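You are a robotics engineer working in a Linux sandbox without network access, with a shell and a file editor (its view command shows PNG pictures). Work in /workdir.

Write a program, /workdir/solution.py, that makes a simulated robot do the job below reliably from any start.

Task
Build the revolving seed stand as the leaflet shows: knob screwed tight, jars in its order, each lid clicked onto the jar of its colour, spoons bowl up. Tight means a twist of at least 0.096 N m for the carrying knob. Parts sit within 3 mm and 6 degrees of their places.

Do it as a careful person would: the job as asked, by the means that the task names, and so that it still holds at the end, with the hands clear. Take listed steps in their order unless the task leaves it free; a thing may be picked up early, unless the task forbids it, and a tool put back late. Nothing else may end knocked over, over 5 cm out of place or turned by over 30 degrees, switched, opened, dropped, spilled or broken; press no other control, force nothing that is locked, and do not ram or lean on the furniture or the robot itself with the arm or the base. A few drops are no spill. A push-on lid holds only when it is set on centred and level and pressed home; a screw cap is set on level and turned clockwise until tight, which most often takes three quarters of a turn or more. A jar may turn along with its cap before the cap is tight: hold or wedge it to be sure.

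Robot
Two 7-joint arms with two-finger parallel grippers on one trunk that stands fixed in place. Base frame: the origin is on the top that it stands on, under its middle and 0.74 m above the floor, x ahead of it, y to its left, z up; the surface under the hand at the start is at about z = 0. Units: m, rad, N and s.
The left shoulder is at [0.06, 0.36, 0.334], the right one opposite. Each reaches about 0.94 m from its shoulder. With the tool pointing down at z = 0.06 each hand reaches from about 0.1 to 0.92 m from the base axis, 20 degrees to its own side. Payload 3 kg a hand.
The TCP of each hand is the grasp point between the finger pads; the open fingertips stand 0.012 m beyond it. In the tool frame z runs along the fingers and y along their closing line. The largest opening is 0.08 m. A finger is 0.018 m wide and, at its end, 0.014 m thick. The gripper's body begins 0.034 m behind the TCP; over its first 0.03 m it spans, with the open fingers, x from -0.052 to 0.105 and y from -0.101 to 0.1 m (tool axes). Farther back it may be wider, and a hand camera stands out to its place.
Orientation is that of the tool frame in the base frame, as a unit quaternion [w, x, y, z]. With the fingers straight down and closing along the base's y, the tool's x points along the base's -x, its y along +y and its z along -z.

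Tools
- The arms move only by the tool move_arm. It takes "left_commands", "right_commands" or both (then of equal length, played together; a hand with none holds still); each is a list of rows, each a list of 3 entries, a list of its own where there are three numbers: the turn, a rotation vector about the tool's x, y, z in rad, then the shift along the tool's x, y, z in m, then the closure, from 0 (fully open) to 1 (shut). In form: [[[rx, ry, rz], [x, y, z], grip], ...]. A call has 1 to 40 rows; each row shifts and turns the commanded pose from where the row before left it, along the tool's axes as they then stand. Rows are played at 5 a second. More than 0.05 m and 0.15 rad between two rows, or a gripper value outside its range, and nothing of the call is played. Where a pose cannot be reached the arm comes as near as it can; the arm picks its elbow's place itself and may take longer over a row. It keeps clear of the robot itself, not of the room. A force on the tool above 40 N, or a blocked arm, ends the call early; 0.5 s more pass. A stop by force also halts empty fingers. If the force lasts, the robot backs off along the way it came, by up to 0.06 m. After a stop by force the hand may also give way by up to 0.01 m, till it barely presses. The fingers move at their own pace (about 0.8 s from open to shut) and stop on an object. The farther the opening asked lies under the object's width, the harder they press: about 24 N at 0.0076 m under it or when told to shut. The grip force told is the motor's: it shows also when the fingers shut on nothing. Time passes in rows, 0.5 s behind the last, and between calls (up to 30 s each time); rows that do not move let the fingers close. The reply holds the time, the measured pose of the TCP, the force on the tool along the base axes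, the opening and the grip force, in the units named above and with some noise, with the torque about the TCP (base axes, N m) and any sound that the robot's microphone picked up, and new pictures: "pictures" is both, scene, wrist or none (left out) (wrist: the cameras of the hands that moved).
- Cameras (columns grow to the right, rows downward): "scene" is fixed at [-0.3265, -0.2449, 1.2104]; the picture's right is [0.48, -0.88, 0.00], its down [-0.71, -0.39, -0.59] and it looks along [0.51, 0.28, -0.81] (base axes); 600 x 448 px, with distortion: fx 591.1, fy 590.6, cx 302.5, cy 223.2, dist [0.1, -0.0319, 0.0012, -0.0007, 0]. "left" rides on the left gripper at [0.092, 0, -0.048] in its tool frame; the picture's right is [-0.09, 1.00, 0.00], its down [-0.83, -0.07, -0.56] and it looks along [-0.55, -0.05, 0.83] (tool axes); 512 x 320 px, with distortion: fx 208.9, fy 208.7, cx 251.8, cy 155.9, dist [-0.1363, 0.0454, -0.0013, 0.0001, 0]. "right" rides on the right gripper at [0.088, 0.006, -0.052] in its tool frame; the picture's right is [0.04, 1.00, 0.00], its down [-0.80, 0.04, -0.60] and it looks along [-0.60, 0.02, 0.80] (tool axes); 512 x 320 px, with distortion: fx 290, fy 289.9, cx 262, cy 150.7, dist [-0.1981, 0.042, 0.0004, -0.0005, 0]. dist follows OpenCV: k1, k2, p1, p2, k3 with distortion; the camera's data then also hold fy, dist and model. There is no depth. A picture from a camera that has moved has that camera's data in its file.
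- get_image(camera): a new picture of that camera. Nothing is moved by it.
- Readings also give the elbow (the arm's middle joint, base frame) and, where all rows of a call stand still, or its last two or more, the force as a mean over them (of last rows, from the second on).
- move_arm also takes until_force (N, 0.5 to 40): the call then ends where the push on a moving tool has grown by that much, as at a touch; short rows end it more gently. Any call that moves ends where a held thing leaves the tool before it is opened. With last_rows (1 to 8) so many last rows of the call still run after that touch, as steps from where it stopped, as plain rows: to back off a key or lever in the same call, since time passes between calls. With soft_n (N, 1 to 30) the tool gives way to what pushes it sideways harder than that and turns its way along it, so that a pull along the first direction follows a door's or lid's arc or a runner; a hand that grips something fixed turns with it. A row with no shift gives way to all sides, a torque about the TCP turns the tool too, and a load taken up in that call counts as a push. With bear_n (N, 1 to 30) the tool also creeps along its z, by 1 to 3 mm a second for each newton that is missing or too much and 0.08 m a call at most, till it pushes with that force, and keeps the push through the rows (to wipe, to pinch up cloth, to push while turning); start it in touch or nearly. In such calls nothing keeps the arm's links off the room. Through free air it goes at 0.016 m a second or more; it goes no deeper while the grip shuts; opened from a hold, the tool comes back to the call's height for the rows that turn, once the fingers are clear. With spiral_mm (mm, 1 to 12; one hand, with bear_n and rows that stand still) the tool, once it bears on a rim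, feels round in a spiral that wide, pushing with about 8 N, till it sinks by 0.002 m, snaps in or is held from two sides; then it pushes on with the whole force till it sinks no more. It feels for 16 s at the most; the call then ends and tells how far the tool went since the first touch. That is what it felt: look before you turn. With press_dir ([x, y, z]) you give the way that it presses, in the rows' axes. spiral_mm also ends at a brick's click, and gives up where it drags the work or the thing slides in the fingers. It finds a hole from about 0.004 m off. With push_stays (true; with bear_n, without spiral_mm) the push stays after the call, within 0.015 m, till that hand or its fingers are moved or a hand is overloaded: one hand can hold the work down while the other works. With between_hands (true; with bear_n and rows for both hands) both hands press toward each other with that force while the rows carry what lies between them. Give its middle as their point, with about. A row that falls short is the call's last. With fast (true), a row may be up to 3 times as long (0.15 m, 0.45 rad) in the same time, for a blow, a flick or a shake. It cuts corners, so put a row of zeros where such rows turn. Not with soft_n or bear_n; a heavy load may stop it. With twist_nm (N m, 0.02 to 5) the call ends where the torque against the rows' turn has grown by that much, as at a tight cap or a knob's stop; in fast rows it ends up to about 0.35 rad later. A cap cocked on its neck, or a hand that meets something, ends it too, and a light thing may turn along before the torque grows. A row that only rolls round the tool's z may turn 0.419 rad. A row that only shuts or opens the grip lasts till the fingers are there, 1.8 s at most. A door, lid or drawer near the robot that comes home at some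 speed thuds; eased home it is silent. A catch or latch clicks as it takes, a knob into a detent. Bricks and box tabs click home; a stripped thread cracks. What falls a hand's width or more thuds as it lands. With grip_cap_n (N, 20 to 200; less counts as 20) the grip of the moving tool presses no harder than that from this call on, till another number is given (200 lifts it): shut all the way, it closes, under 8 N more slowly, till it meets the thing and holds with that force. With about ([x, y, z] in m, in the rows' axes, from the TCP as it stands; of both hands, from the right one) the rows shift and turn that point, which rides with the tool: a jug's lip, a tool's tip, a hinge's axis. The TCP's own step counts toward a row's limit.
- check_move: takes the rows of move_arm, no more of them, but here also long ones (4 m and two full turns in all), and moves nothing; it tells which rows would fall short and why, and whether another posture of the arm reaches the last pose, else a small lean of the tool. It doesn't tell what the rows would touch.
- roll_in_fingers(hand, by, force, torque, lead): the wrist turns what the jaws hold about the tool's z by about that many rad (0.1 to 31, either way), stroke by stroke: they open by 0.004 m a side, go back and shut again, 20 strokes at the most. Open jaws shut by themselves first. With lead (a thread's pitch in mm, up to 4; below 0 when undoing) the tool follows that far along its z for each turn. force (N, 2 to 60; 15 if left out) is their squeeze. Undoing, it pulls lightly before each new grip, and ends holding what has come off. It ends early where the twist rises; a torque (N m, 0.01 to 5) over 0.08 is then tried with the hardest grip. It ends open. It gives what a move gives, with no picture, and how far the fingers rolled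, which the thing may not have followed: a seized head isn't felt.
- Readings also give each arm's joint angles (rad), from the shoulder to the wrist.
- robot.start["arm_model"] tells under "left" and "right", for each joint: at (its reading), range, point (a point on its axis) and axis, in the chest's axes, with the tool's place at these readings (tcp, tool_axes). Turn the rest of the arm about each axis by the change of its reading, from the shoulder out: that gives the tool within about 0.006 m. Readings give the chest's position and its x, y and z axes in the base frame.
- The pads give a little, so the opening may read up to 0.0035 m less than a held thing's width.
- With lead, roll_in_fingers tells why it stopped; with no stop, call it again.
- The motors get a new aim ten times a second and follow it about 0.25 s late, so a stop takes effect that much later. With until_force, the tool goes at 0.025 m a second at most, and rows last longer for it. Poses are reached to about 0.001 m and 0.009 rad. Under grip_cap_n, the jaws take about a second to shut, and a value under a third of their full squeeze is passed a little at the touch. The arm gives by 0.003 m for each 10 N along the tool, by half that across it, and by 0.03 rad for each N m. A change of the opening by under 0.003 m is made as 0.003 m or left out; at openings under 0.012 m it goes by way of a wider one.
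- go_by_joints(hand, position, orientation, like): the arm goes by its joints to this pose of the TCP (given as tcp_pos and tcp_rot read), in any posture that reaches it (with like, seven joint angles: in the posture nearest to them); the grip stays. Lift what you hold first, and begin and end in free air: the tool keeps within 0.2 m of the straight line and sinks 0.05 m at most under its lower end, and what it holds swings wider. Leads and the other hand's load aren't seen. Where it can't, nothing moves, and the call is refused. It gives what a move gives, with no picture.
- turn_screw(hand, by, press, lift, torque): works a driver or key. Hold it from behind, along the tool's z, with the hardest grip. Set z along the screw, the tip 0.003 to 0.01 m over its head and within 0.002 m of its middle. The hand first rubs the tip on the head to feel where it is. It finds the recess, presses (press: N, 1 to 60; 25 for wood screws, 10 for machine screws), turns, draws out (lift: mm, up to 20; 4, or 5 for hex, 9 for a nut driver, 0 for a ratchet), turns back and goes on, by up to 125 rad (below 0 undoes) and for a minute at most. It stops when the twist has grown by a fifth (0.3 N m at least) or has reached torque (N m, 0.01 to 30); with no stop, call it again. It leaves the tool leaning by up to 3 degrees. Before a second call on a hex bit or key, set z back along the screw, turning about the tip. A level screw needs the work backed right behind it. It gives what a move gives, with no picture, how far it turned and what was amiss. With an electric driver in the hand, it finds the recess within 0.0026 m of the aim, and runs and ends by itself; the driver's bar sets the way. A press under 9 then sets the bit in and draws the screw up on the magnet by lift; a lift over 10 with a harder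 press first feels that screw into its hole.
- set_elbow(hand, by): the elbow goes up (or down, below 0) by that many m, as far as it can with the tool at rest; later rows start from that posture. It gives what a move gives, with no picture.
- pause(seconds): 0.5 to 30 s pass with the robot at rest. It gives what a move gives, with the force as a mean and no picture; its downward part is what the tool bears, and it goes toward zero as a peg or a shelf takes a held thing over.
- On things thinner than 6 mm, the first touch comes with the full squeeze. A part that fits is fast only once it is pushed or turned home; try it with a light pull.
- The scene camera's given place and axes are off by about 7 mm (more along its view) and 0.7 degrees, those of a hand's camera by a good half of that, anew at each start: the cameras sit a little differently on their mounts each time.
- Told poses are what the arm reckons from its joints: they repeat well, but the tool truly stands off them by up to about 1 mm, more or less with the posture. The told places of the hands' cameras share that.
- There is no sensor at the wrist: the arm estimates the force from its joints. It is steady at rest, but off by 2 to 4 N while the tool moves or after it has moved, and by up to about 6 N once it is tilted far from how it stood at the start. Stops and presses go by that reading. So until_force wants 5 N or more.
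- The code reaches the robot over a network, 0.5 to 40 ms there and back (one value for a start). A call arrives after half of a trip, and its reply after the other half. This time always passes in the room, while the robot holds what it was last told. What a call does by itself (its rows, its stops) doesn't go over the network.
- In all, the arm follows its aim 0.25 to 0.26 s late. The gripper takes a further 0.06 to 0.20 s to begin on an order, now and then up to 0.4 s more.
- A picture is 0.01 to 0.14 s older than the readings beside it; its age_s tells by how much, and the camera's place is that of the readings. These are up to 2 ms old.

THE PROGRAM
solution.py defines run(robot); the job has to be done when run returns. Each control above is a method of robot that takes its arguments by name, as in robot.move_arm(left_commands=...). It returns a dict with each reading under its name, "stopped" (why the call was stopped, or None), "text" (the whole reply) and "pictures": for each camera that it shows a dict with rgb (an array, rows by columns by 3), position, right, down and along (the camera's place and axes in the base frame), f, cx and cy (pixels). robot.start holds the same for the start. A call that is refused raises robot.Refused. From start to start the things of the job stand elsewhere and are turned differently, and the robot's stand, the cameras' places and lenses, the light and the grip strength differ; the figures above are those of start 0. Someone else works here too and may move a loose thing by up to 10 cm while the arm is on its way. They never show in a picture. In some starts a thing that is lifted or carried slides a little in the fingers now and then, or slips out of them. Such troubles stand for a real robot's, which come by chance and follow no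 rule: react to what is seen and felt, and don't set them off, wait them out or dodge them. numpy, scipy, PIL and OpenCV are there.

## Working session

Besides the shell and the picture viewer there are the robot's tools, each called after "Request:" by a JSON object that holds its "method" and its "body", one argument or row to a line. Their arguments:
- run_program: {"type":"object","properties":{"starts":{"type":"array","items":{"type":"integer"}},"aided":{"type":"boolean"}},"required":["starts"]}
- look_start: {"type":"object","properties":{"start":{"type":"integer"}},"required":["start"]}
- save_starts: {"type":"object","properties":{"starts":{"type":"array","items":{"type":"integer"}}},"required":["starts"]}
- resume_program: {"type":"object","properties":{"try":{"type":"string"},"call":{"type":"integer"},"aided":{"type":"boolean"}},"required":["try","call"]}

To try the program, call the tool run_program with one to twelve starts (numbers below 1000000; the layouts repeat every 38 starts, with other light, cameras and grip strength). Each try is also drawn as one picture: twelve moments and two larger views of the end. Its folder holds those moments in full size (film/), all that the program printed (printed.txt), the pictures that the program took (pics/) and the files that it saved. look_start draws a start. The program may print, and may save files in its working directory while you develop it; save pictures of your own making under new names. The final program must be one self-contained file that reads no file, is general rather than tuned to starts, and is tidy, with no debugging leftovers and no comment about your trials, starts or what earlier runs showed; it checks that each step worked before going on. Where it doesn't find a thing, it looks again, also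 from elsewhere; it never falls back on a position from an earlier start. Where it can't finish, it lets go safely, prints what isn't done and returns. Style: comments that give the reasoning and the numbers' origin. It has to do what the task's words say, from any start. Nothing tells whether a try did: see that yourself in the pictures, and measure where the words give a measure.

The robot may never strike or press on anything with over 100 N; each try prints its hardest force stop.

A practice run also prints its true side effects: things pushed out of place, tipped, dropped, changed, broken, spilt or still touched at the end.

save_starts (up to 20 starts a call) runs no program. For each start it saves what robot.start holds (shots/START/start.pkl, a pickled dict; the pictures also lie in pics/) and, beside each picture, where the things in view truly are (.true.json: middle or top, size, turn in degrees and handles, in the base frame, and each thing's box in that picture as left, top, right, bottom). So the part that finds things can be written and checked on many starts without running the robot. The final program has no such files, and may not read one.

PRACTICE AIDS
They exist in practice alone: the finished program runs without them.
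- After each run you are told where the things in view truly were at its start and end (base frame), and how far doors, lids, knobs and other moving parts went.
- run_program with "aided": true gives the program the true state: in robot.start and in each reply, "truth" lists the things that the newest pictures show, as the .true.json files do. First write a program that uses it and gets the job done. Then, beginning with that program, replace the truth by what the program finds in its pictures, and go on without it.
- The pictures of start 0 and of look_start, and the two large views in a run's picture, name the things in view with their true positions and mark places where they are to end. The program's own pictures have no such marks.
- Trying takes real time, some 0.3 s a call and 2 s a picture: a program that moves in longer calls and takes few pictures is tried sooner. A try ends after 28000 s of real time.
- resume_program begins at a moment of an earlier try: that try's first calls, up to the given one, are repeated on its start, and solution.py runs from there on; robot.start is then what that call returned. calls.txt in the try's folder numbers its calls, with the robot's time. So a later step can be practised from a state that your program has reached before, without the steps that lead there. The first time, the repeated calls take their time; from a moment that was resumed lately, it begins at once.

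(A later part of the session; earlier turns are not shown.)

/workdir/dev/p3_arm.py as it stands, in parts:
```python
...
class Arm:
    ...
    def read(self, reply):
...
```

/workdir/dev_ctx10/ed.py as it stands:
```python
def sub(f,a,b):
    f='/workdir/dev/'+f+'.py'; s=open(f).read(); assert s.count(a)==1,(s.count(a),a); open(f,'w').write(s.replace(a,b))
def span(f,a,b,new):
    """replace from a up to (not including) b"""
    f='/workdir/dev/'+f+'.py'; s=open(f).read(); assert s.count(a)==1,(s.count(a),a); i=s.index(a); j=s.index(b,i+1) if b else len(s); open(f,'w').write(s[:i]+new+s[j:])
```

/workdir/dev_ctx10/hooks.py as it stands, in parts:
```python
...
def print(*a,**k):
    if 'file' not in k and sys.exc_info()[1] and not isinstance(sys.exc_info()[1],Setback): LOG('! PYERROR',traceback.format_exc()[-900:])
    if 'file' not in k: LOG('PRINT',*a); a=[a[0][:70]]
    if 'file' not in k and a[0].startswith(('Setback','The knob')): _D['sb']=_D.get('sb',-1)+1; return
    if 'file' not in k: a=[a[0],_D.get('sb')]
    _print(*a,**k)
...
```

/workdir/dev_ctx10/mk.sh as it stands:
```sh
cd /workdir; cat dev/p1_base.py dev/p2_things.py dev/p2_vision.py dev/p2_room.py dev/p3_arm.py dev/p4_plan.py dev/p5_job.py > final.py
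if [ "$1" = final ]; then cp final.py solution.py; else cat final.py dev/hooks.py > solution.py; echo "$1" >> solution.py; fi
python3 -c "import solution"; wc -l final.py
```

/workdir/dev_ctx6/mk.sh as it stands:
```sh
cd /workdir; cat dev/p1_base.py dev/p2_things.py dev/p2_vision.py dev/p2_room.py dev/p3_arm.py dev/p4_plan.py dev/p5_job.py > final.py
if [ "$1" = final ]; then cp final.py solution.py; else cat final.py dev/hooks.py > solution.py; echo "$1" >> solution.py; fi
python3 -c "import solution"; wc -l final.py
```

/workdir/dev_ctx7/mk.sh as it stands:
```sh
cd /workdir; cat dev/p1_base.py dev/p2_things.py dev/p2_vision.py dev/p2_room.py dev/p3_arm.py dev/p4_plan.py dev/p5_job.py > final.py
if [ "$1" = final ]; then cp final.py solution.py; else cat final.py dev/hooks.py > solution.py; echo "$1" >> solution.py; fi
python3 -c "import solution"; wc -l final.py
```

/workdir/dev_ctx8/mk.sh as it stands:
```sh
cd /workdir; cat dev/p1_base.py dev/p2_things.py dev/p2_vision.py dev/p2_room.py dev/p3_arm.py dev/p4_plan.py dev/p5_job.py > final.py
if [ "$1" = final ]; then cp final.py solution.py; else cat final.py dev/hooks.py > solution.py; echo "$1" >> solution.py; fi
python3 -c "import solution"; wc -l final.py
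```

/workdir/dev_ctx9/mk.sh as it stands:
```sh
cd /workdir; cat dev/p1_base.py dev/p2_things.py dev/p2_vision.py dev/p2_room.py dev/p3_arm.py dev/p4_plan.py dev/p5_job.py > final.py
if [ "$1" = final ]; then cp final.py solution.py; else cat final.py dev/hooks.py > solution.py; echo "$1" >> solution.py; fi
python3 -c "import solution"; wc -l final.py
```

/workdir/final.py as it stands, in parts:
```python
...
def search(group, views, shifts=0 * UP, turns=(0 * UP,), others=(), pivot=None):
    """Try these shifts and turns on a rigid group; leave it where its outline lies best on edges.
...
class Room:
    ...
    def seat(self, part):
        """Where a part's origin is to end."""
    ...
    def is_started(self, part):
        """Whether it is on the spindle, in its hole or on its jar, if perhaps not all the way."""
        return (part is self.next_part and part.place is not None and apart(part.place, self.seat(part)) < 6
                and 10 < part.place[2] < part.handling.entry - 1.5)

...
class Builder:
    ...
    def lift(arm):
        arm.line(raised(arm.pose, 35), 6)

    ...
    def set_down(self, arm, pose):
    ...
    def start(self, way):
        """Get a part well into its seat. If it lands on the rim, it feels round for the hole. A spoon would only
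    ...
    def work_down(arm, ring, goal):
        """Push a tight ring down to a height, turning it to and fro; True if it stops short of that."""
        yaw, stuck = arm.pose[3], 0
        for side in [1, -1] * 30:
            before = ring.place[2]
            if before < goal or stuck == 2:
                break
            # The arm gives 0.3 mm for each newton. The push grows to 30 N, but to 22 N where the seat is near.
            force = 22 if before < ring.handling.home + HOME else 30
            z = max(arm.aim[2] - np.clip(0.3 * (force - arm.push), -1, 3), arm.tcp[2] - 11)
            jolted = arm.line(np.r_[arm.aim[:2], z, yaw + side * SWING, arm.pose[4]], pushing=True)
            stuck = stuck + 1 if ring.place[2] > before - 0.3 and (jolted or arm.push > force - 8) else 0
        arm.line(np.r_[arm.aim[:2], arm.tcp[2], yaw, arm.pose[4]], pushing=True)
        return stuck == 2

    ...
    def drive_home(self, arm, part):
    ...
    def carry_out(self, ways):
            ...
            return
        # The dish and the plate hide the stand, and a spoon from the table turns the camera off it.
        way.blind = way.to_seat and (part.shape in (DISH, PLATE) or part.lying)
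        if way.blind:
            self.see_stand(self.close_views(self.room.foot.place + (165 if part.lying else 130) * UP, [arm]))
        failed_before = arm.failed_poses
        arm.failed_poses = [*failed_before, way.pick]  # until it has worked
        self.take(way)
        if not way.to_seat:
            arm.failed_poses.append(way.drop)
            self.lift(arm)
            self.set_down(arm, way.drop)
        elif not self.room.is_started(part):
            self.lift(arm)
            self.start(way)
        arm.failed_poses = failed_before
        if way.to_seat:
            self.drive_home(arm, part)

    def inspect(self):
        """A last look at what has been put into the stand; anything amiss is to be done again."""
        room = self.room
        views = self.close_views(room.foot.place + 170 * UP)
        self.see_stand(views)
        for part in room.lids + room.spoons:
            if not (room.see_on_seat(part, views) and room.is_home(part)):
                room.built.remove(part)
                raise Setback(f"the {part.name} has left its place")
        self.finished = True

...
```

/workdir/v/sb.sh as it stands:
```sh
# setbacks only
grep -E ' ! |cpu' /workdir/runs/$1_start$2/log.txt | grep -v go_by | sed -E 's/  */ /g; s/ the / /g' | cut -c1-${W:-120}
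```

```bash
cd /workdir && grep -B14 "< click" runs/051_start54/log.txt | sed -E 's/  */ /g' | grep -v "pic\|see_" | cut -c1-110 | tail -40; python3 - <<'E'
import re,glob
o=[]
for f in sorted(glob.glob('/workdir/runs/0[45][0189]_start*/log.txt')):
    L=open(f).read().split('\n')
    for i,l in enumerate(L):
        if '< click' in l:
            j=i-2
            while re.search(r'\. [lr] 1 ',L[j]): j-=1
            F=[float(re.search(r'F \[([^\]]*)\]',x)[1].split()[2]) for x in L[j+1:i-1]]
            if F: o.append((int(max(F)),len(F)))
print(len(o),sorted(o)[-25:])
E
```

```text
1238 1136.2 . l 1 [359.2 137.1 106. ] F [-1. -1. -1.] M -0.06 w 46.2 31.2 
1239 1136.9 . l 1 [359.3 137.3 104.7] F [ 0. -1. -1.] M -0.08 w 46.2 30.2 
1240 1139.0 . l 8 {'until_force': 7} [359.4 137.5 95.7] F [-0. -0. 0.] M -0.02 w 46.2 31.2 
1240 1139.0 < start miss [-0. -0.1 2.2]
1241 1139.7 . l 1 [359.8 137.4 95.4] F [-1. -0. 4.] M -0.13 w 46.2 31.3 
1242 1140.5 . l 1 [360.6 137.3 95.2] F [-0. -0. 8.] M -0.1 w 46.2 30.9 
1243 1141.2 . l 1 [361. 137.2 94.8] F [-0. -0. 13.] M -0.11 w 46.2 31.2 
1244 1141.9 . l 1 [361.9 137.1 94.3] F [-1. 0. 15.] M -0.07 w 46.2 30.8 
1245 1142.6 . l 1 [361.9 137.1 92.9] F [ 0. -0. 14.] M 0.0 w 46.2 31.1 heard: snap
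1246 1143.5 . l 2 [359.7 137.8 94.2] F [ 0. -1. 2.] M -0.22 w 46.2 30.5 
1246 1143.5 < click felt 0.7
--
1342 1201.9 . r 2 [289.9 109.7 157.1] F [0. 0. 0.] M 0.25 w 45.1 31.0 
1344 1205.3 . r 14 {'until_force': 7} [290.3 109.3 101.4] F [ 0. -0. 1.] M 0.15 w 45.1 30.5 
1345 1206.0 . r 1 [289.8 108.3 101.1] F [1. 0. 0.] M 0.14 w 45.1 31.2 
1346 1208.2 . r 8 {'until_force': 7} [289.9 108.5 93. ] F [1. 0. 0.] M 0.18 w 45.1 30.9 
1346 1208.2 < start miss [ 0.1 -0.1 2.7]
1347 1208.9 . r 1 [289.9 108.6 92.7] F [ 0. -0. 3.] M 0.23 w 45.1 30.8 
1348 1209.6 . r 1 [289.9 108.9 92.2] F [-1. -2. 8.] M 0.24 w 45.1 30.4 
1349 1210.3 . r 1 [290.1 109.4 92.1] F [-1. -2. 10.] M 0.22 w 45.1 30.9 
1350 1211.0 . r 1 [289.8 109.1 91.7] F [-1. -2. 12.] M 0.19 w 45.1 30.3 
1351 1211.7 . r 1 [290. 109.2 90.9] F [-1. -3. 14.] M 0.17 w 45.1 30.6 heard: snap
1352 1212.6 . r 2 [289.9 108.9 91.2] F [1. 0. 3.] M 0.14 w 45.1 30.9 
1352 1212.6 < click felt 0.9
--
2189 2160.7 . r 15 {'until_force': 7} [297.9 180.7 104.7] F [-0. 0. 0.] M 0.06 w 45.9 30.9 
2190 2161.4 . r 1 [298.1 180.6 105. ] F [-0. 0. 0.] M 0.09 w 45.9 30.8 
2191 2162.1 . r 1 [298.8 180.2 104. ] F [-0. 0. 0.] M 0.06 w 45.9 30.7 
2192 2164.2 . r 8 {'until_force': 7} [298.6 180.2 95.3] F [1. 0. 0.] M 0.09 w 45.9 31.0 
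2192 2164.2 < start miss [ 0.3 -0.1 2.4]
2193 2164.9 . r 1 [298.5 180.4 95.1] F [ 1. -0. 3.] M 0.08 w 45.9 30.9 
2194 2165.6 . r 1 [298.5 181. 94.6] F [-1. -0. 7.] M 0.12 w 45.9 30.7 
2195 2166.3 . r 1 [298.5 181.2 94.4] F [-1. 0. 10.] M 0.14 w 45.9 30.7 
2196 2167.1 . r 1 [298.4 181.9 94. ] F [-2. -0. 12.] M 0.09 w 45.9 31.5 
2197 2167.8 . r 1 [298.1 182.4 93.6] F [-1. 3. 13.] M 0.14 w 45.9 30.4 
2198 2168.5 . r 1 [298.2 183.1 93.6] F [-2. 2. 15.] M 0.08 w 45.9 31.3 
2199 2169.2 . r 1 [298.2 183.5 93.2] F [-0. 2. 18.] M 0.11 w 45.9 31.4 
2200 2169.9 . r 1 [297.7 183.7 91.9] F [-1. 2. 19.] M 0.19 w 45.9 31.1 heard: snap
2201 2171.2 . r 4 [298.2 180.9 93.5] F [-1. 1. 1.] M 0.08 w 45.9 30.7 
2201 2171.2 < click felt 0.6
141 [(18, 6), (18, 6), (18, 6), (18, 6), (18, 6), (18, 7), (18, 7), (18, 7), (19, 5), (19, 5), (19, 6), (19, 6), (19, 7), (19, 8), (20, 5), (20, 6), (20, 6), (20, 7), (21, 6), (21, 6), (21, 7), (21, 7), (21, 9), (22, 7), (23, 8)]
```

```bash
cd /workdir && python3 - <<'E'
import sys; sys.path.insert(0,'/workdir/dev'); from ed import *
sub('p5_job','arm.tcp[2] - 11)','arm.tcp[2] - 15)')
sub('p5_job','# The arm gives 0.3 mm for each newton. The push grows to 30 N, but to 22 N where the seat is near.','# The arm gives 0.3 to 0.5 mm for each newton. The push grows to 30 N, but to 22 N near the seat.')
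span('p5_job','''        if not way.to_seat:
            arm.failed_poses.append(way.drop)''','    def inspect','''        if way.to_seat:
            if not self.room.is_started(part):
                self.lift(arm)
                self.start(way)
            self.drive_home(arm, part)
        else:
            arm.failed_poses.append(way.drop)
            self.lift(arm)
            self.set_down(arm, way.drop)
        arm.failed_poses = failed_before

''')
E
sh dev/mk.sh; awk 'length>120' final.py
```

```text
2100 final.py
```

Request:
{"method": "run_program", "body": {
  "starts": [65,54,66,67,68,69,70,71,72,73,74,75],
  "aided": true
}}

```text
start 65: the program ran to its end; ended at 1798 s after 1761 calls; force stops 0; side effects: none; picture: runs/052_start65/film.png
truly, at the start (base frame, m): iron stand foot middle [0.252, 0.09, 0.044], turned -11.0 degrees; thrust bearing middle [0.094, 0.059, 0.004], turned 35.0 degrees; turning dish middle [0.241, 0.356, 0.008], turned 72.0 degrees; spacer sleeve middle [0.278, 0.216, 0.006], turned -3.0 degrees; jar plate middle [0.341, 0.523, 0.009], turned -99.0 degrees; green seed jar middle [0.159, -0.042, 0.03], turned 163.0 degrees; yellow seed jar middle [0.022, -0.196, 0.03], turned 23.0 degrees; pink seed jar middle [0.36, -0.173, 0.03], turned 145.0 degrees; seed spoon middle [0.427, 0.068, 0.058], turned -98.0 degrees; seed spoon middle [0.419, 0.019, 0.058], turned -95.0 degrees; seed spoon middle [0.413, -0.028, 0.057], turned -73.0 degrees; carrying knob middle [0.375, 0.206, 0.013], turned -173.0 degrees; green jar lid middle [0.256, -0.181, 0.005], turned -90.0 degrees; yellow jar lid middle [0.125, 0.186, 0.005], turned 135.0 degrees; pink jar lid middle [0.224, -0.076, 0.005], turned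 147.0 degrees; leaflet middle [0.595, 0.114, 0.131], turned -95.0 degrees
truly, at the end (base frame, m): iron stand foot middle [0.252, 0.091, 0.044], turned -11.0 degrees; turning dish middle [0.252, 0.091, 0.034], turned 128.0 degrees; jar plate middle [0.252, 0.091, 0.068], turned -110.0 degrees; green seed jar middle [0.292, 0.076, 0.06], turned -144.0 degrees; yellow seed jar middle [0.245, 0.133, 0.06], turned 38.0 degrees; pink seed jar middle [0.218, 0.064, 0.06], turned 58.0 degrees; seed spoon middle [0.294, 0.126, 0.08], turned 42.0 degrees; seed spoon middle [0.201, 0.11, 0.08], turned 146.0 degrees; seed spoon middle [0.262, 0.039, 0.08], turned -82.0 degrees; carrying knob middle [0.252, 0.091, 0.108], turned 134.0 degrees; green jar lid middle [0.292, 0.076, 0.089], turned -51.0 degrees; yellow jar lid middle [0.245, 0.133, 0.089], turned -110.0 degrees; pink jar lid middle [0.218, 0.064, 0.089], turned 60.0 degrees
The stand is built. 1

start 54: the program ran to its end; ended at 1640 s after 1728 calls; force stops 0; side effects: none; picture: runs/052_start54/film.png
truly, at the start (base frame, m): iron stand foot middle [0.316, 0.144, 0.039], turned -5.0 degrees; thrust bearing middle [0.306, 0.031, -0.001], turned 16.0 degrees; turning dish middle [0.247, 0.494, 0.003], turned -83.0 degrees; spacer sleeve middle [0.225, 0.3, 0.001], turned 134.0 degrees; jar plate middle [0.416, 0.331, 0.004], turned 162.0 degrees; green seed jar middle [0.37, 0.003, 0.025], turned -125.0 degrees; yellow seed jar middle [0.402, -0.224, 0.025], turned -66.0 degrees; pink seed jar middle [0.471, -0.238, 0.025], turned -120.0 degrees; seed spoon middle [0.429, -0.036, 0.053], turned -35.0 degrees; seed spoon middle [0.448, -0.086, 0.053], turned -70.0 degrees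; seed spoon middle [0.465, -0.133, 0.053], turned -70.0 degrees; carrying knob middle [0.439, 0.095, 0.008], turned -17.0 degrees; green jar lid middle [0.275, -0.055, 0.0], turned 0.0 degrees; yellow jar lid middle [0.158, -0.023, 0.0], turned -180.0 degrees; pink jar lid middle [0.16, 0.139, 0.0], turned -107.0 degrees; leaflet middle [0.645, 0.102, 0.126], turned -92.0 degrees
truly, at the end (base frame, m): iron stand foot middle [0.316, 0.144, 0.039], turned -5.0 degrees; turning dish middle [0.316, 0.144, 0.029], turned -101.0 degrees; jar plate middle [0.316, 0.144, 0.063], turned 143.0 degrees; green seed jar middle [0.359, 0.14, 0.055], turned 123.0 degrees; yellow seed jar middle [0.299, 0.183, 0.055], turned 14.0 degrees; carrying knob middle [0.316, 0.144, 0.103], turned 57.0 degrees; green jar lid middle [0.359, 0.14, 0.084], turned 24.0 degrees
The stand is built. 1

start 66: the program ran to its end; ended at 2503 s after 4276 calls; force stops 0; side effects: none; picture: runs/052_start66/film.png
truly, at the start (base frame, m): iron stand foot middle [0.319, 0.107, 0.039], turned -111.0 degrees; thrust bearing middle [0.374, -0.016, -0.002], turned -97.0 degrees; turning dish middle [0.342, 0.273, 0.002], turned 84.0 degrees; spacer sleeve middle [0.223, 0.151, 0.001], turned -109.0 degrees; jar plate middle [0.467, 0.503, 0.003], turned 164.0 degrees; green seed jar middle [0.179, -0.252, 0.024], turned 155.0 degrees; yellow seed jar middle [-0.001, 0.185, 0.024], turned 141.0 degrees; pink seed jar middle [0.2, -0.029, 0.024], turned -136.0 degrees; seed spoon middle [0.293, -0.094, 0.052], turned -131.0 degrees; seed spoon middle [0.257, -0.128, 0.052], turned -137.0 degrees; seed spoon middle [0.217, -0.146, 0.052], turned -121.0 degrees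; carrying knob middle [0.43, 0.154, 0.007], turned -175.0 degrees; green jar lid middle [0.159, 0.146, -0.001], turned 50.0 degrees; yellow jar lid middle [0.084, -0.127, -0.001], turned 42.0 degrees; pink jar lid middle [0.517, 0.211, -0.001], turned -24.0 degrees; leaflet middle [0.554, -0.055, 0.126], turned -125.0 degrees
truly, at the end (base frame, m): iron stand foot middle [0.317, 0.107, 0.039], turned -110.0 degrees; turning dish middle [0.316, 0.107, 0.028], turned 53.0 degrees; jar plate middle [0.317, 0.107, 0.062], turned 98.0 degrees; yellow seed jar middle [-0.001, 0.185, 0.024], turned 141.0 degrees; pink seed jar middle [0.2, -0.029, 0.024], turned -136.0 degrees; carrying knob middle [0.317, 0.107, 0.102], turned 27.0 degrees; green jar lid middle [0.159, 0.146, -0.001], turned 50.0 degrees; yellow jar lid middle [0.084, -0.127, -0.001], turned 42.0 degrees; pink jar lid middle [0.517, 0.211, -0.001], turned -24.0 degrees; steel canister lid middle [0.275, -0.512, 0.093], turned 125.0 degrees; steel canister middle [0.275, -0.513, 0.046], turned 125.0 degrees
Not done: green jar, pink jar, yellow jar, green lid, pink lid, yellow 30

start 67: the program ran to its end; ended at 1520 s after 1424 calls; force stops 0; side effects: none; picture: runs/052_start67/film.png
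truly, at the start (base frame, m): iron stand foot middle [0.421, 0.043, 0.045], turned 166.0 degrees; thrust bearing middle [0.136, 0.08, 0.005], turned 108.0 degrees; turning dish middle [0.253, 0.501, 0.009], turned -95.0 degrees; spacer sleeve middle [0.187, -0.296, 0.007], turned -179.0 degrees; jar plate middle [0.401, 0.29, 0.01], turned -5.0 degrees; green seed jar middle [0.385, -0.345, 0.031], turned -148.0 degrees; yellow seed jar middle [0.546, -0.271, 0.031], turned 136.0 degrees; pink seed jar middle [0.295, -0.245, 0.031], turned -21.0 degrees; seed spoon middle [0.471, -0.092, 0.059], turned -88.0 degrees; seed spoon middle [0.47, -0.143, 0.059], turned -116.0 degrees; seed spoon middle [0.475, -0.192, 0.059], turned -88.0 degrees; carrying knob middle [0.338, -0.084, 0.014], turned -147.0 degrees; green jar lid middle [0.216, 0.314, 0.006], turned 172.0 degrees; yellow jar lid middle [0.369, -0.138, 0.006], turned 151.0 degrees; pink jar lid middle [0.211, 0.147, 0.006], turned 37.0 degrees; leaflet middle [0.647, 0.062, 0.132], turned -84.0 degrees
truly, at the end (base frame, m): turning dish middle [0.421, 0.043, 0.035], turned -14.0 degrees; jar plate middle [0.421, 0.044, 0.069], turned -19.0 degrees; green seed jar middle [0.449, 0.011, 0.061], turned 118.0 degrees; yellow seed jar middle [0.434, 0.084, 0.061], turned -124.0 degrees; pink seed jar middle [0.379, 0.035, 0.061], turned 164.0 degrees; seed spoon middle [0.474, 0.054, 0.081], turned 8.0 degrees; seed spoon middle [0.404, -0.007, 0.081], turned -98.0 degrees; seed spoon middle [0.385, 0.084, 0.081], turned 134.0 degrees; carrying knob middle [0.421, 0.043, 0.109], turned -18.0 degrees; green jar lid middle [0.449, 0.011, 0.09], turned 130.0 degrees; yellow jar lid middle [0.434, 0.084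, 0.09], turned -176.0 degrees; pink jar lid middle [0.379, 0.035, 0.09], turned -111.0 degrees
The stand is built. 0

start 68: the program ran to its end; ended at 1868 s after 2394 calls; force stops 0; side effects: none; picture: runs/052_start68/film.png
truly, at the start (base frame, m): iron stand foot middle [0.383, 0.076, 0.036], turned -79.0 degrees; thrust bearing middle [0.337, 0.206, -0.005], turned 17.0 degrees; turning dish middle [0.486, 0.454, -0.001], turned 88.0 degrees; spacer sleeve middle [0.119, 0.042, -0.002], turned -151.0 degrees; jar plate middle [0.452, 0.242, 0.0], turned -136.0 degrees; green seed jar middle [0.35, -0.072, 0.021], turned 112.0 degrees; yellow seed jar middle [0.276, 0.125, 0.021], turned -155.0 degrees; pink seed jar middle [0.33, -0.236, 0.021], turned 155.0 degrees; seed spoon middle [0.441, -0.068, 0.049], turned -92.0 degrees; seed spoon middle [0.439, -0.118, 0.049], turned -92.0 degrees; seed spoon middle [0.438, -0.168, 0.049], turned -92.0 degrees; carrying knob middle [0.505, 0.119, 0.004], turned -156.0 degrees; green jar lid middle [0.272, 0.044, -0.004], turned -73.0 degrees; pink jar lid middle [0.446, -0.235, -0.004], turned 45.0 degrees; spoon block middle [0.438, -0.117, 0.006], turned -92.0 degrees; leaflet middle [0.668, 0.08, 0.123], turned -92.0 degrees
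truly, at the end (base frame, m): turning dish middle [0.382, 0.074, 0.025], turned -169.0 degrees; jar plate middle [0.382, 0.074, 0.059], turned 172.0 degrees; green seed jar middle [0.376, 0.033, 0.051], turned 41.0 degrees; yellow seed jar middle [0.422, 0.089, 0.051], turned 89.0 degrees; pink seed jar middle [0.349, 0.101, 0.051], turned 18.0 degrees; seed spoon middle [0.39, 0.127, 0.071], turned -102.0 degrees; seed spoon middle [0.424, 0.04, 0.071], turned -51.0 degrees; seed spoon middle [0.331, 0.053, 0.071], turned -162.0 degrees; carrying knob middle [0.382, 0.074, 0.099], turned 171.0 degrees; green jar lid middle [0.376, 0.033, 0.08], turned -23.0 degrees; yellow jar lid middle [0.422, 0.089, 0.08], turned -59.0 degrees; pink jar lid middle [0.349, 0.101, 0.08], turned -146.0 degrees
The stand is built. 3

start 69: the program ran to its end; ended at 1756 s after 2566 calls; force stops 0; side effects: none; picture: runs/052_start69/film.png
truly, at the start (base frame, m): iron stand foot middle [0.35, 0.019, 0.042], turned -108.0 degrees; thrust bearing middle [0.495, 0.062, 0.002], turned -171.0 degrees; turning dish middle [0.387, 0.172, 0.006], turned -80.0 degrees; spacer sleeve middle [0.089, -0.17, 0.004], turned 9.0 degrees; jar plate middle [0.344, 0.373, 0.007], turned -93.0 degrees; green seed jar middle [0.374, -0.282, 0.028], turned 66.0 degrees; yellow seed jar middle [0.247, -0.231, 0.028], turned -107.0 degrees; pink seed jar middle [0.368, -0.213, 0.028], turned -20.0 degrees; seed spoon middle [0.459, -0.179, 0.056], turned -80.0 degrees; seed spoon middle [0.467, -0.228, 0.056], turned -80.0 degrees; seed spoon middle [0.476, -0.278, 0.056], turned -80.0 degrees; carrying knob middle [0.461, -0.098, 0.011], turned -127.0 degrees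; green jar lid middle [0.175, 0.054, 0.003], turned 100.0 degrees; yellow jar lid middle [0.354, -0.434, 0.003], turned 120.0 degrees; pink jar lid middle [0.188, -0.351, 0.003], turned 133.0 degrees; leaflet middle [0.634, -0.11, 0.129], turned -90.0 degrees
truly, at the end (base frame, m): turning dish middle [0.348, 0.02, 0.032], turned -68.0 degrees; jar plate middle [0.349, 0.02, 0.066], turned 146.0 degrees; green seed jar middle [0.324, -0.015, 0.058], turned 63.0 degrees; yellow seed jar middle [0.391, 0.017, 0.058], turned -96.0 degrees; pink seed jar middle [0.329, 0.058, 0.058], turned 113.0 degrees; seed spoon middle [0.372, -0.029, 0.078], turned -49.0 degrees; seed spoon middle [0.378, 0.065, 0.078], turned 61.0 degrees; seed spoon middle [0.295, 0.024, 0.078], turned 166.0 degrees; carrying knob middle [0.348, 0.02, 0.106], turned 131.0 degrees; green jar lid middle [0.324, -0.015, 0.087], turned 14.0 degrees; yellow jar lid middle [0.391, 0.017, 0.087], turned -171.0 degrees; pink jar lid middle [0.329, 0.058, 0.087], turned 40.0 degrees
The stand is built. 1

start 70: the program ran to its end; ended at 1875 s after 1867 calls; force stops 0; side effects: none; picture: runs/052_start70/film.png
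truly, at the start (base frame, m): iron stand foot middle [0.365, 0.084, 0.039], turned -107.0 degrees; thrust bearing middle [0.067, -0.09, -0.002], turned -172.0 degrees; turning dish middle [0.295, 0.423, 0.002], turned -106.0 degrees; spacer sleeve middle [0.215, 0.149, 0.001], turned 178.0 degrees; jar plate middle [0.475, 0.209, 0.003], turned 147.0 degrees; green seed jar middle [0.469, 0.044, 0.024], turned -25.0 degrees; yellow seed jar middle [0.259, -0.286, 0.024], turned 143.0 degrees; pink seed jar middle [0.282, 0.185, 0.024], turned 27.0 degrees; seed spoon middle [0.266, -0.038, 0.052], turned -117.0 degrees; seed spoon middle [0.241, -0.083, 0.052], turned -145.0 degrees; seed spoon middle [0.222, -0.128, 0.052], turned -117.0 degrees; carrying knob middle [0.112, 0.086, 0.007], turned 84.0 degrees; green jar lid middle [0.335, -0.167, -0.001], turned -134.0 degrees; yellow jar lid middle [-0.047, -0.082, -0.001], turned -127.0 degrees; pink jar lid middle [0.18, 0.191, -0.001], turned 28.0 degrees; leaflet middle [0.576, -0.066, 0.126], turned -121.0 degrees
truly, at the end (base frame, m): iron stand foot middle [0.364, 0.083, 0.039], turned -108.0 degrees; turning dish middle [0.364, 0.083, 0.028], turned -69.0 degrees; jar plate middle [0.364, 0.084, 0.062], turned 115.0 degrees; green seed jar middle [0.4, 0.058, 0.054], turned -14.0 degrees; yellow seed jar middle [0.368, 0.126, 0.054], turned -125.0 degrees; pink seed jar middle [0.325, 0.065, 0.054], turned -103.0 degrees; seed spoon middle [0.319, 0.114, 0.074], turned 143.0 degrees; seed spoon middle [0.413, 0.106, 0.074], turned -147.0 degrees; seed spoon middle [0.359, 0.03, 0.074], turned -92.0 degrees; carrying knob middle [0.364, 0.083, 0.102], turned -24.0 degrees; green jar lid middle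 [0.4, 0.058, 0.083], turned -174.0 degrees; yellow jar lid middle [0.368, 0.126, 0.083], turned 40.0 degrees; pink jar lid middle [0.325, 0.065, 0.083], turned -81.0 degrees; steel canister lid middle [0.339, -0.519, 0.093], turned 162.0 degrees; steel canister middle [0.338, -0.52, 0.046], turned 162.0 degrees
The stand is built. 1

start 71: the program ran to its end; ended at 1702 s after 1913 calls; force stops 16, the hardest at 66 N; side effects: none; picture: runs/052_start71/film.png
truly, at the start (base frame, m): iron stand foot middle [0.35, 0.075, 0.043], turned -97.0 degrees; thrust bearing middle [0.215, -0.053, 0.003], turned 8.0 degrees; turning dish middle [0.475, 0.449, 0.007], turned 168.0 degrees; spacer sleeve middle [0.23, 0.155, 0.005], turned 96.0 degrees; jar plate middle [0.399, 0.238, 0.008], turned -116.0 degrees; green seed jar middle [0.257, -0.219, 0.029], turned 94.0 degrees; yellow seed jar middle [0.166, -0.234, 0.029], turned 105.0 degrees; pink seed jar middle [0.459, 0.048, 0.029], turned 119.0 degrees; seed spoon middle [0.395, -0.098, 0.057], turned -90.0 degrees; seed spoon middle [0.395, -0.148, 0.057], turned -90.0 degrees; seed spoon middle [0.392, -0.198, 0.057], turned -123.0 degrees; carrying knob middle [0.171, 0.033, 0.012], turned -14.0 degrees; green jar lid middle [0.304, -0.022, 0.004], turned -3.0 degrees; yellow jar lid middle [0.145, -0.096, 0.004], turned -56.0 degrees; pink jar lid middle [0.3, 0.317, 0.004], turned 31.0 degrees; spoon block middle [0.394, -0.147, 0.014], turned -90.0 degrees
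truly, at the end (base frame, m): iron stand foot middle [0.349, 0.075, 0.043], turned -145.0 degrees; turning dish middle [0.349, 0.075, 0.033], turned 64.0 degrees; jar plate middle [0.349, 0.075, 0.067], turned 126.0 degrees; green seed jar middle [0.314, 0.05, 0.059], turned 64.0 degrees; yellow seed jar middle [0.388, 0.058, 0.059], turned 80.0 degrees; pink seed jar middle [0.344, 0.117, 0.059], turned -159.0 degrees; seed spoon middle [0.354, 0.021, 0.079], turned -83.0 degrees; seed spoon middle [0.392, 0.107, 0.079], turned 37.0 degrees; seed spoon middle [0.299, 0.097, 0.079], turned 151.0 degrees; carrying knob middle [0.349, 0.075, 0.107], turned 6.0 degrees; green jar lid middle [0.314, 0.05, 0.088], turned -13.0 degrees; yellow jar lid middle [0.388, 0.058, 0.088], turned -5.0 degrees; pink jar lid middle [0.344, 0.117, 0.088], turned 141.0 degrees; steel canister lid middle [0.525, -0.491, 0.098], turned 135.0 degrees; steel canister middle [0.525, -0.491, 0.051], turned 135.0 degrees
The stand is built. 2

start 72: the program ran to its end; ended at 1721 s after 1871 calls; force stops 0; side effects: none; picture: runs/052_start72/film.png
truly, at the start (base frame, m): iron stand foot middle [0.347, 0.037, 0.043], turned 130.0 degrees; thrust bearing middle [0.449, 0.122, 0.002], turned -37.0 degrees; turning dish middle [0.235, 0.384, 0.006], turned -6.0 degrees; spacer sleeve middle [0.167, -0.033, 0.005], turned 57.0 degrees; jar plate middle [0.463, 0.346, 0.007], turned -133.0 degrees; green seed jar middle [0.152, -0.125, 0.028], turned 15.0 degrees; yellow seed jar middle [0.393, -0.318, 0.028], turned 24.0 degrees; pink seed jar middle [0.25, -0.161, 0.028], turned -32.0 degrees; seed spoon middle [0.378, -0.11, 0.056], turned -97.0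 degrees; seed spoon middle [0.37, -0.159, 0.056], turned -99.0 degrees; seed spoon middle [0.362, -0.208, 0.056], turned -99.0 degrees; carrying knob middle [0.442, -0.031, 0.011], turned -129.0 degrees; green jar lid middle [0.167, 0.243, 0.003], turned -121.0 degrees; pink jar lid middle [0.194, 0.11, 0.003], turned -17.0 degrees; leaflet middle [0.612, -0.013, 0.13], turned -99.0 degrees; steel canister lid middle [0.543, -0.508, 0.097], turned -173.0 degrees
truly, at the end (base frame, m): iron stand foot middle [0.346, 0.038, 0.043], turned 130.0 degrees; turning dish middle [0.346, 0.038, 0.032], turned 25.0 degrees; jar plate middle [0.346, 0.037, 0.066], turned 151.0 degrees; yellow seed jar middle [0.388, 0.038, 0.058], turned 45.0 degrees; pink seed jar middle [0.324, 0.073, 0.058], turned 77.0 degrees; seed spoon middle [0.372, 0.085, 0.078], turned 50.0 degrees; seed spoon middle [0.375, -0.009, 0.078], turned -73.0 degrees; seed spoon middle [0.292, 0.036, 0.078], turned 167.0 degrees; carrying knob middle [0.346, 0.038, 0.106], turned 8.0 degrees; green jar lid middle [0.326, 0.001, 0.087], turned 137.0 degrees; yellow jar lid middle [0.388, 0.038, 0.087], turned 113.0 degrees; pink jar lid middle [0.324, 0.073, 0.087], turned 97.0 degrees; steel canister lid middle [0.543, -0.508, 0.097], turned -173.0 degrees; steel canister middle [0.543, -0.508, 0.05], turned -173.0 degrees
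The stand is built. 1

start 73: the program ran to its end; ended at 1911 s after 2076 calls; force stops 0; side effects: none; picture: runs/052_start73/film.png
truly, at the start (base frame, m): iron stand foot middle [0.33, -0.024, 0.046], turned -44.0 degrees; thrust bearing middle [0.265, 0.167, 0.005], turned 165.0 degrees; turning dish middle [0.467, 0.144, 0.009], turned -96.0 degrees; spacer sleeve middle [0.201, 0.12, 0.008], turned -72.0 degrees; jar plate middle [0.41, 0.37, 0.01], turned 94.0 degrees; green seed jar middle [0.236, -0.341, 0.031], turned 71.0 degrees; yellow seed jar middle [0.135, -0.238, 0.031], turned -133.0 degrees; pink seed jar middle [0.468, -0.007, 0.031], turned -69.0 degrees; seed spoon middle [0.451, -0.168, 0.059], turned -103.0 degrees; seed spoon middle [0.44, -0.217, 0.059], turned -103.0 degrees; seed spoon middle [0.429, -0.266, 0.059], turned -103.0 degrees; carrying knob middle [0.124, 0.241, 0.014], turned 40.0 degrees; green jar lid middle [0.332, -0.232, 0.006], turned -173.0 degrees; yellow jar lid middle [0.077, 0.142, 0.006], turned -15.0 degrees; pink jar lid middle [0.039, -0.236, 0.006], turned 3.0 degrees; leaflet middle [0.63, -0.086, 0.133], turned -104.0 degrees
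truly, at the end (base frame, m): turning dish middle [0.33, -0.024, 0.035], turned -5.0 degrees; jar plate middle [0.33, -0.024, 0.069], turned 6.0 degrees; green seed jar middle [0.296, -0.05, 0.061], turned 178.0 degrees; yellow seed jar middle [0.369, -0.041, 0.061], turned 151.0 degrees; pink seed jar middle [0.326, 0.018, 0.061], turned 26.0 degrees; seed spoon middle [0.281, -0.002, 0.081], turned 161.0 degrees; seed spoon middle [0.337, -0.078, 0.081], turned -87.0 degrees; seed spoon middle [0.374, 0.008, 0.081], turned 42.0 degrees; carrying knob middle [0.33, -0.024, 0.109], turned 143.0 degrees; green jar lid middle [0.296, -0.05, 0.09], turned 32.0 degrees; yellow jar lid middle [0.369, -0.041, 0.09], turned -55.0 degrees; pink jar lid middle [0.326, 0.018, 0.09], turned -36.0 degrees; steel canister lid middle [0.564, -0.553, 0.1], turned -180.0 degrees
The stand is built. 1

start 74: the program ran to its end; ended at 1555 s after 1655 calls; force stops 0; side effects: none; picture: runs/052_start74/film.png
truly, at the start (base frame, m): iron stand foot middle [0.364, 0.155, 0.038], turned 84.0 degrees; thrust bearing middle [0.26, -0.114, -0.003], turned 155.0 degrees; turning dish middle [0.396, 0.343, 0.001], turned -86.0 degrees; spacer sleeve middle [0.168, -0.013, 0.0], turned -179.0 degrees; jar plate middle [0.26, 0.518, 0.002], turned -108.0 degrees; green seed jar middle [0.499, 0.113, 0.023], turned -136.0 degrees; yellow seed jar middle [0.197, 0.12, 0.023], turned 164.0 degrees; pink seed jar middle [0.226, -0.257, 0.023], turned 108.0 degrees; seed spoon middle [0.52, -0.055, 0.051], turned -107.0 degrees; seed spoon middle [0.506, -0.103, 0.051], turned -107.0 degrees; seed spoon middle [0.492, -0.151, 0.051], turned -107.0 degrees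; carrying knob middle [0.517, 0.34, 0.006], turned -21.0 degrees; green jar lid middle [0.406, 0.054, -0.002], turned 119.0 degrees; yellow jar lid middle [0.18, -0.142, -0.002], turned -49.0 degrees; pink jar lid middle [0.206, 0.327, -0.002], turned 53.0 degrees; spoon block middle [0.505, -0.102, 0.008], turned -107.0 degrees
truly, at the end (base frame, m): iron stand foot middle [0.362, 0.155, 0.038], turned 83.0 degrees; turning dish middle [0.362, 0.155, 0.027], turned -115.0 degrees; jar plate middle [0.363, 0.155, 0.061], turned -173.0 degrees; green seed jar middle [0.368, 0.112, 0.053], turned 139.0 degrees; yellow seed jar middle [0.397, 0.18, 0.053], turned 172.0 degrees; pink seed jar middle [0.323, 0.171, 0.053], turned 18.0 degrees; seed spoon middle [0.32, 0.122, 0.073], turned -137.0 degrees; carrying knob middle [0.362, 0.155, 0.101], turned -34.0 degrees; green jar lid middle [0.368, 0.112, 0.082], turned 109.0 degrees; yellow jar lid middle [0.397, 0.18, 0.082], turned 34.0 degrees; pink jar lid middle [0.323, 0.171, 0.082], turned -144.0 degrees
The stand is built. 0

start 75: the program ran to its end; ended at 1560 s after 1516 calls; force stops 0; side effects: none; picture: runs/052_start75/film.png
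truly, at the start (base frame, m): iron stand foot middle [0.486, 0.129, 0.04], turned -102.0 degrees; thrust bearing middle [0.509, 0.246, -0.001], turned -95.0 degrees; turning dish middle [0.239, 0.536, 0.003], turned -112.0 degrees; spacer sleeve middle [0.303, 0.243, 0.002], turned -71.0 degrees; jar plate middle [0.429, 0.372, 0.004], turned 63.0 degrees; green seed jar middle [0.325, 0.178, 0.025], turned -103.0 degrees; yellow seed jar middle [0.127, 0.015, 0.025], turned -92.0 degrees; pink seed jar middle [0.377, -0.017, 0.025], turned 31.0 degrees; seed spoon middle [0.467, -0.05, 0.053], turned -103.0 degrees; seed spoon middle [0.455, -0.099, 0.053], turned -96.0 degrees; seed spoon middle [0.444, -0.148, 0.053], turned -103.0 degrees; carrying knob middle [0.565, 0.478, 0.008], turned 49.0 degrees; green jar lid middle [0.381, -0.209, 0.0], turned 56.0 degrees; yellow jar lid middle [0.206, 0.086, 0.0], turned -53.0 degrees; pink jar lid middle [0.275, 0.354, 0.0], turned -8.0 degrees; spoon block middle [0.454, -0.098, 0.01], turned -103.0 degrees
truly, at the end (base frame, m): turning dish middle [0.434, 0.105, 0.029], turned -89.0 degrees; jar plate middle [0.434, 0.105, 0.063], turned 32.0 degrees; green seed jar middle [0.476, 0.107, 0.055], turned -80.0 degrees; yellow seed jar middle [0.41, 0.141, 0.055], turned 1.0 degrees; pink seed jar middle [0.415, 0.067, 0.055], turned -25.0 degrees; seed spoon middle [0.458, 0.154, 0.075], turned 68.0 degrees; seed spoon middle [0.379, 0.102, 0.075], turned 168.0 degrees; seed spoon middle [0.462, 0.06, 0.075], turned -55.0 degrees; carrying knob middle [0.434, 0.105, 0.103], turned 45.0 degrees; green jar lid middle [0.476, 0.107, 0.084], turned 132.0 degrees; yellow jar lid middle [0.41, 0.141, 0.084],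 turned 25.0 degrees; pink jar lid middle [0.415, 0.067, 0.084], turned -138.0 degrees
The stand is built. 0
```

```bash
cd /workdir; for s in 66 71 68; do echo == $s; W=125 sh v/sb.sh 052 $s | awk '{k=$4 $5 $6 $7 $8; if (c[k]++<2) print}'; done; grep "===" runs/052_start66/log.txt | sed -E 's/  */ /g' | cut -c1-125 | tail -3;  grep "=== green jar" runs/049_start28/log.txt | sed -E 's/  */ /g' | cut -c1-125; grep -n "its limit" runs/052_start71/log.txt | sed -E 's/  */ /g' | cut -c1-100 | sed -n '1,4p;$p'
```

```text
== 66
 204 297.4 ! drive_home bearing isn't home score 0.71 bearing[318.4 107.1 20.6]t2.0 err[0.2 0.1 2. ]T0
 748 960.2 ! advance green jar slipped out of fingers score 0.54 green jar[ 179.5 -252.4 0. ]t0.0 err[ 0.5 -0.4 1.4]T0
 875 1011.6 ! calibrate there is no bare spot at which to feel table score 0.11 spoon 3[ 272.3 -142. 3.2]t90.5 err[ 13.1 -63.
 999 1072.0 ! calibrate there is no bare spot at which to feel table score 0.25 spoon 3[317.8 -91.6 3.2]t89.5 err[ 13.5 -44. 
4276 2500.2 < cpu 932
== 71
 810 524.2 ! set_down left arm stopped in row 2 (left hand): arm was blocked score 0.62 knob[495.7 365.6 11.9]t86.0 err[-0.2 
1195 993.0 ! see_part green jar isn't where it was score -0.02 green jar[ 257.1 -217.9 -0. ]t0.0 err[-54.9 -1.9 -0.1]T0
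1913 1702.1 < cpu 219
== 68
 725 216.4 ! advance bearing slipped out of fingers score 0.68 bearing[338.3 205.9 -0. ]t0.0 err[ 1.3 -0.1 1.3]T0
 914 409.3 ! drive_home bearing isn't home score 0.74 bearing[383.2 75.4 27. ]t1.4 err[ 1.1 -0.7 1.7]T0
1573 1131.2 ! approach pink jar slipped out of fingers score 0.46 pink jar[ 331.4 -235.8 0. ]t0.0 err[1.4 0.2 0.7]T0
2394 1867.9 < cpu 269
 479 592.2 > take === knob left [448.3 153.6 16.5 0.1 0.6] -> [384. 360. 48.3 -2.6 -0.8] seat=False
 523 662.1 > take === knob left [388.7 363.1 48. 0.8 0. ] -> [316.6 107. 127.8 0.8 0. ] seat=True
 730 933.6 > take === green jar left [ 178.9 -253.1 57. -2.6 -0.4] -> [343. 72.4 86.3 -3.9 -0.4] seat=True
 617 818.1 > take === green jar left [ 176.3 -251.9 57. -2.6 -0.4] -> [344.5 72.6 86.3 -3.9 -0.4] seat=True
637:1004 687.4 . l 17 {'bear_n': 8} [351. 75. 132.4] F [-9. 4. 8.] M -0.08 w 29.0 26.5 stopped in ro
645:1012 704.0 . l 17 {'bear_n': 8} [349.4 75. 131.8] F [-7. 4. 6.] M -0.04 w 29.1 18.8 stopped in r
649:1016 710.5 . l 17 {'bear_n': 8} [350.5 75.7 131.8] F [ 0. 0. -1.] M -0.06 w 29.0 17.5 stopped in
655:1022 717.7 . l 17 {'bear_n': 8} [350.5 75.4 131.3] F [-2. -0. 0.] M -0.05 w 29.3 19.0 stopped in
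722:1089 818.5 . l 17 {'bear_n': 8} [349.7 74.9 128.9] F [-3. 1. 5.] M -0.02 w 29.3 18.3 stopped in 
```

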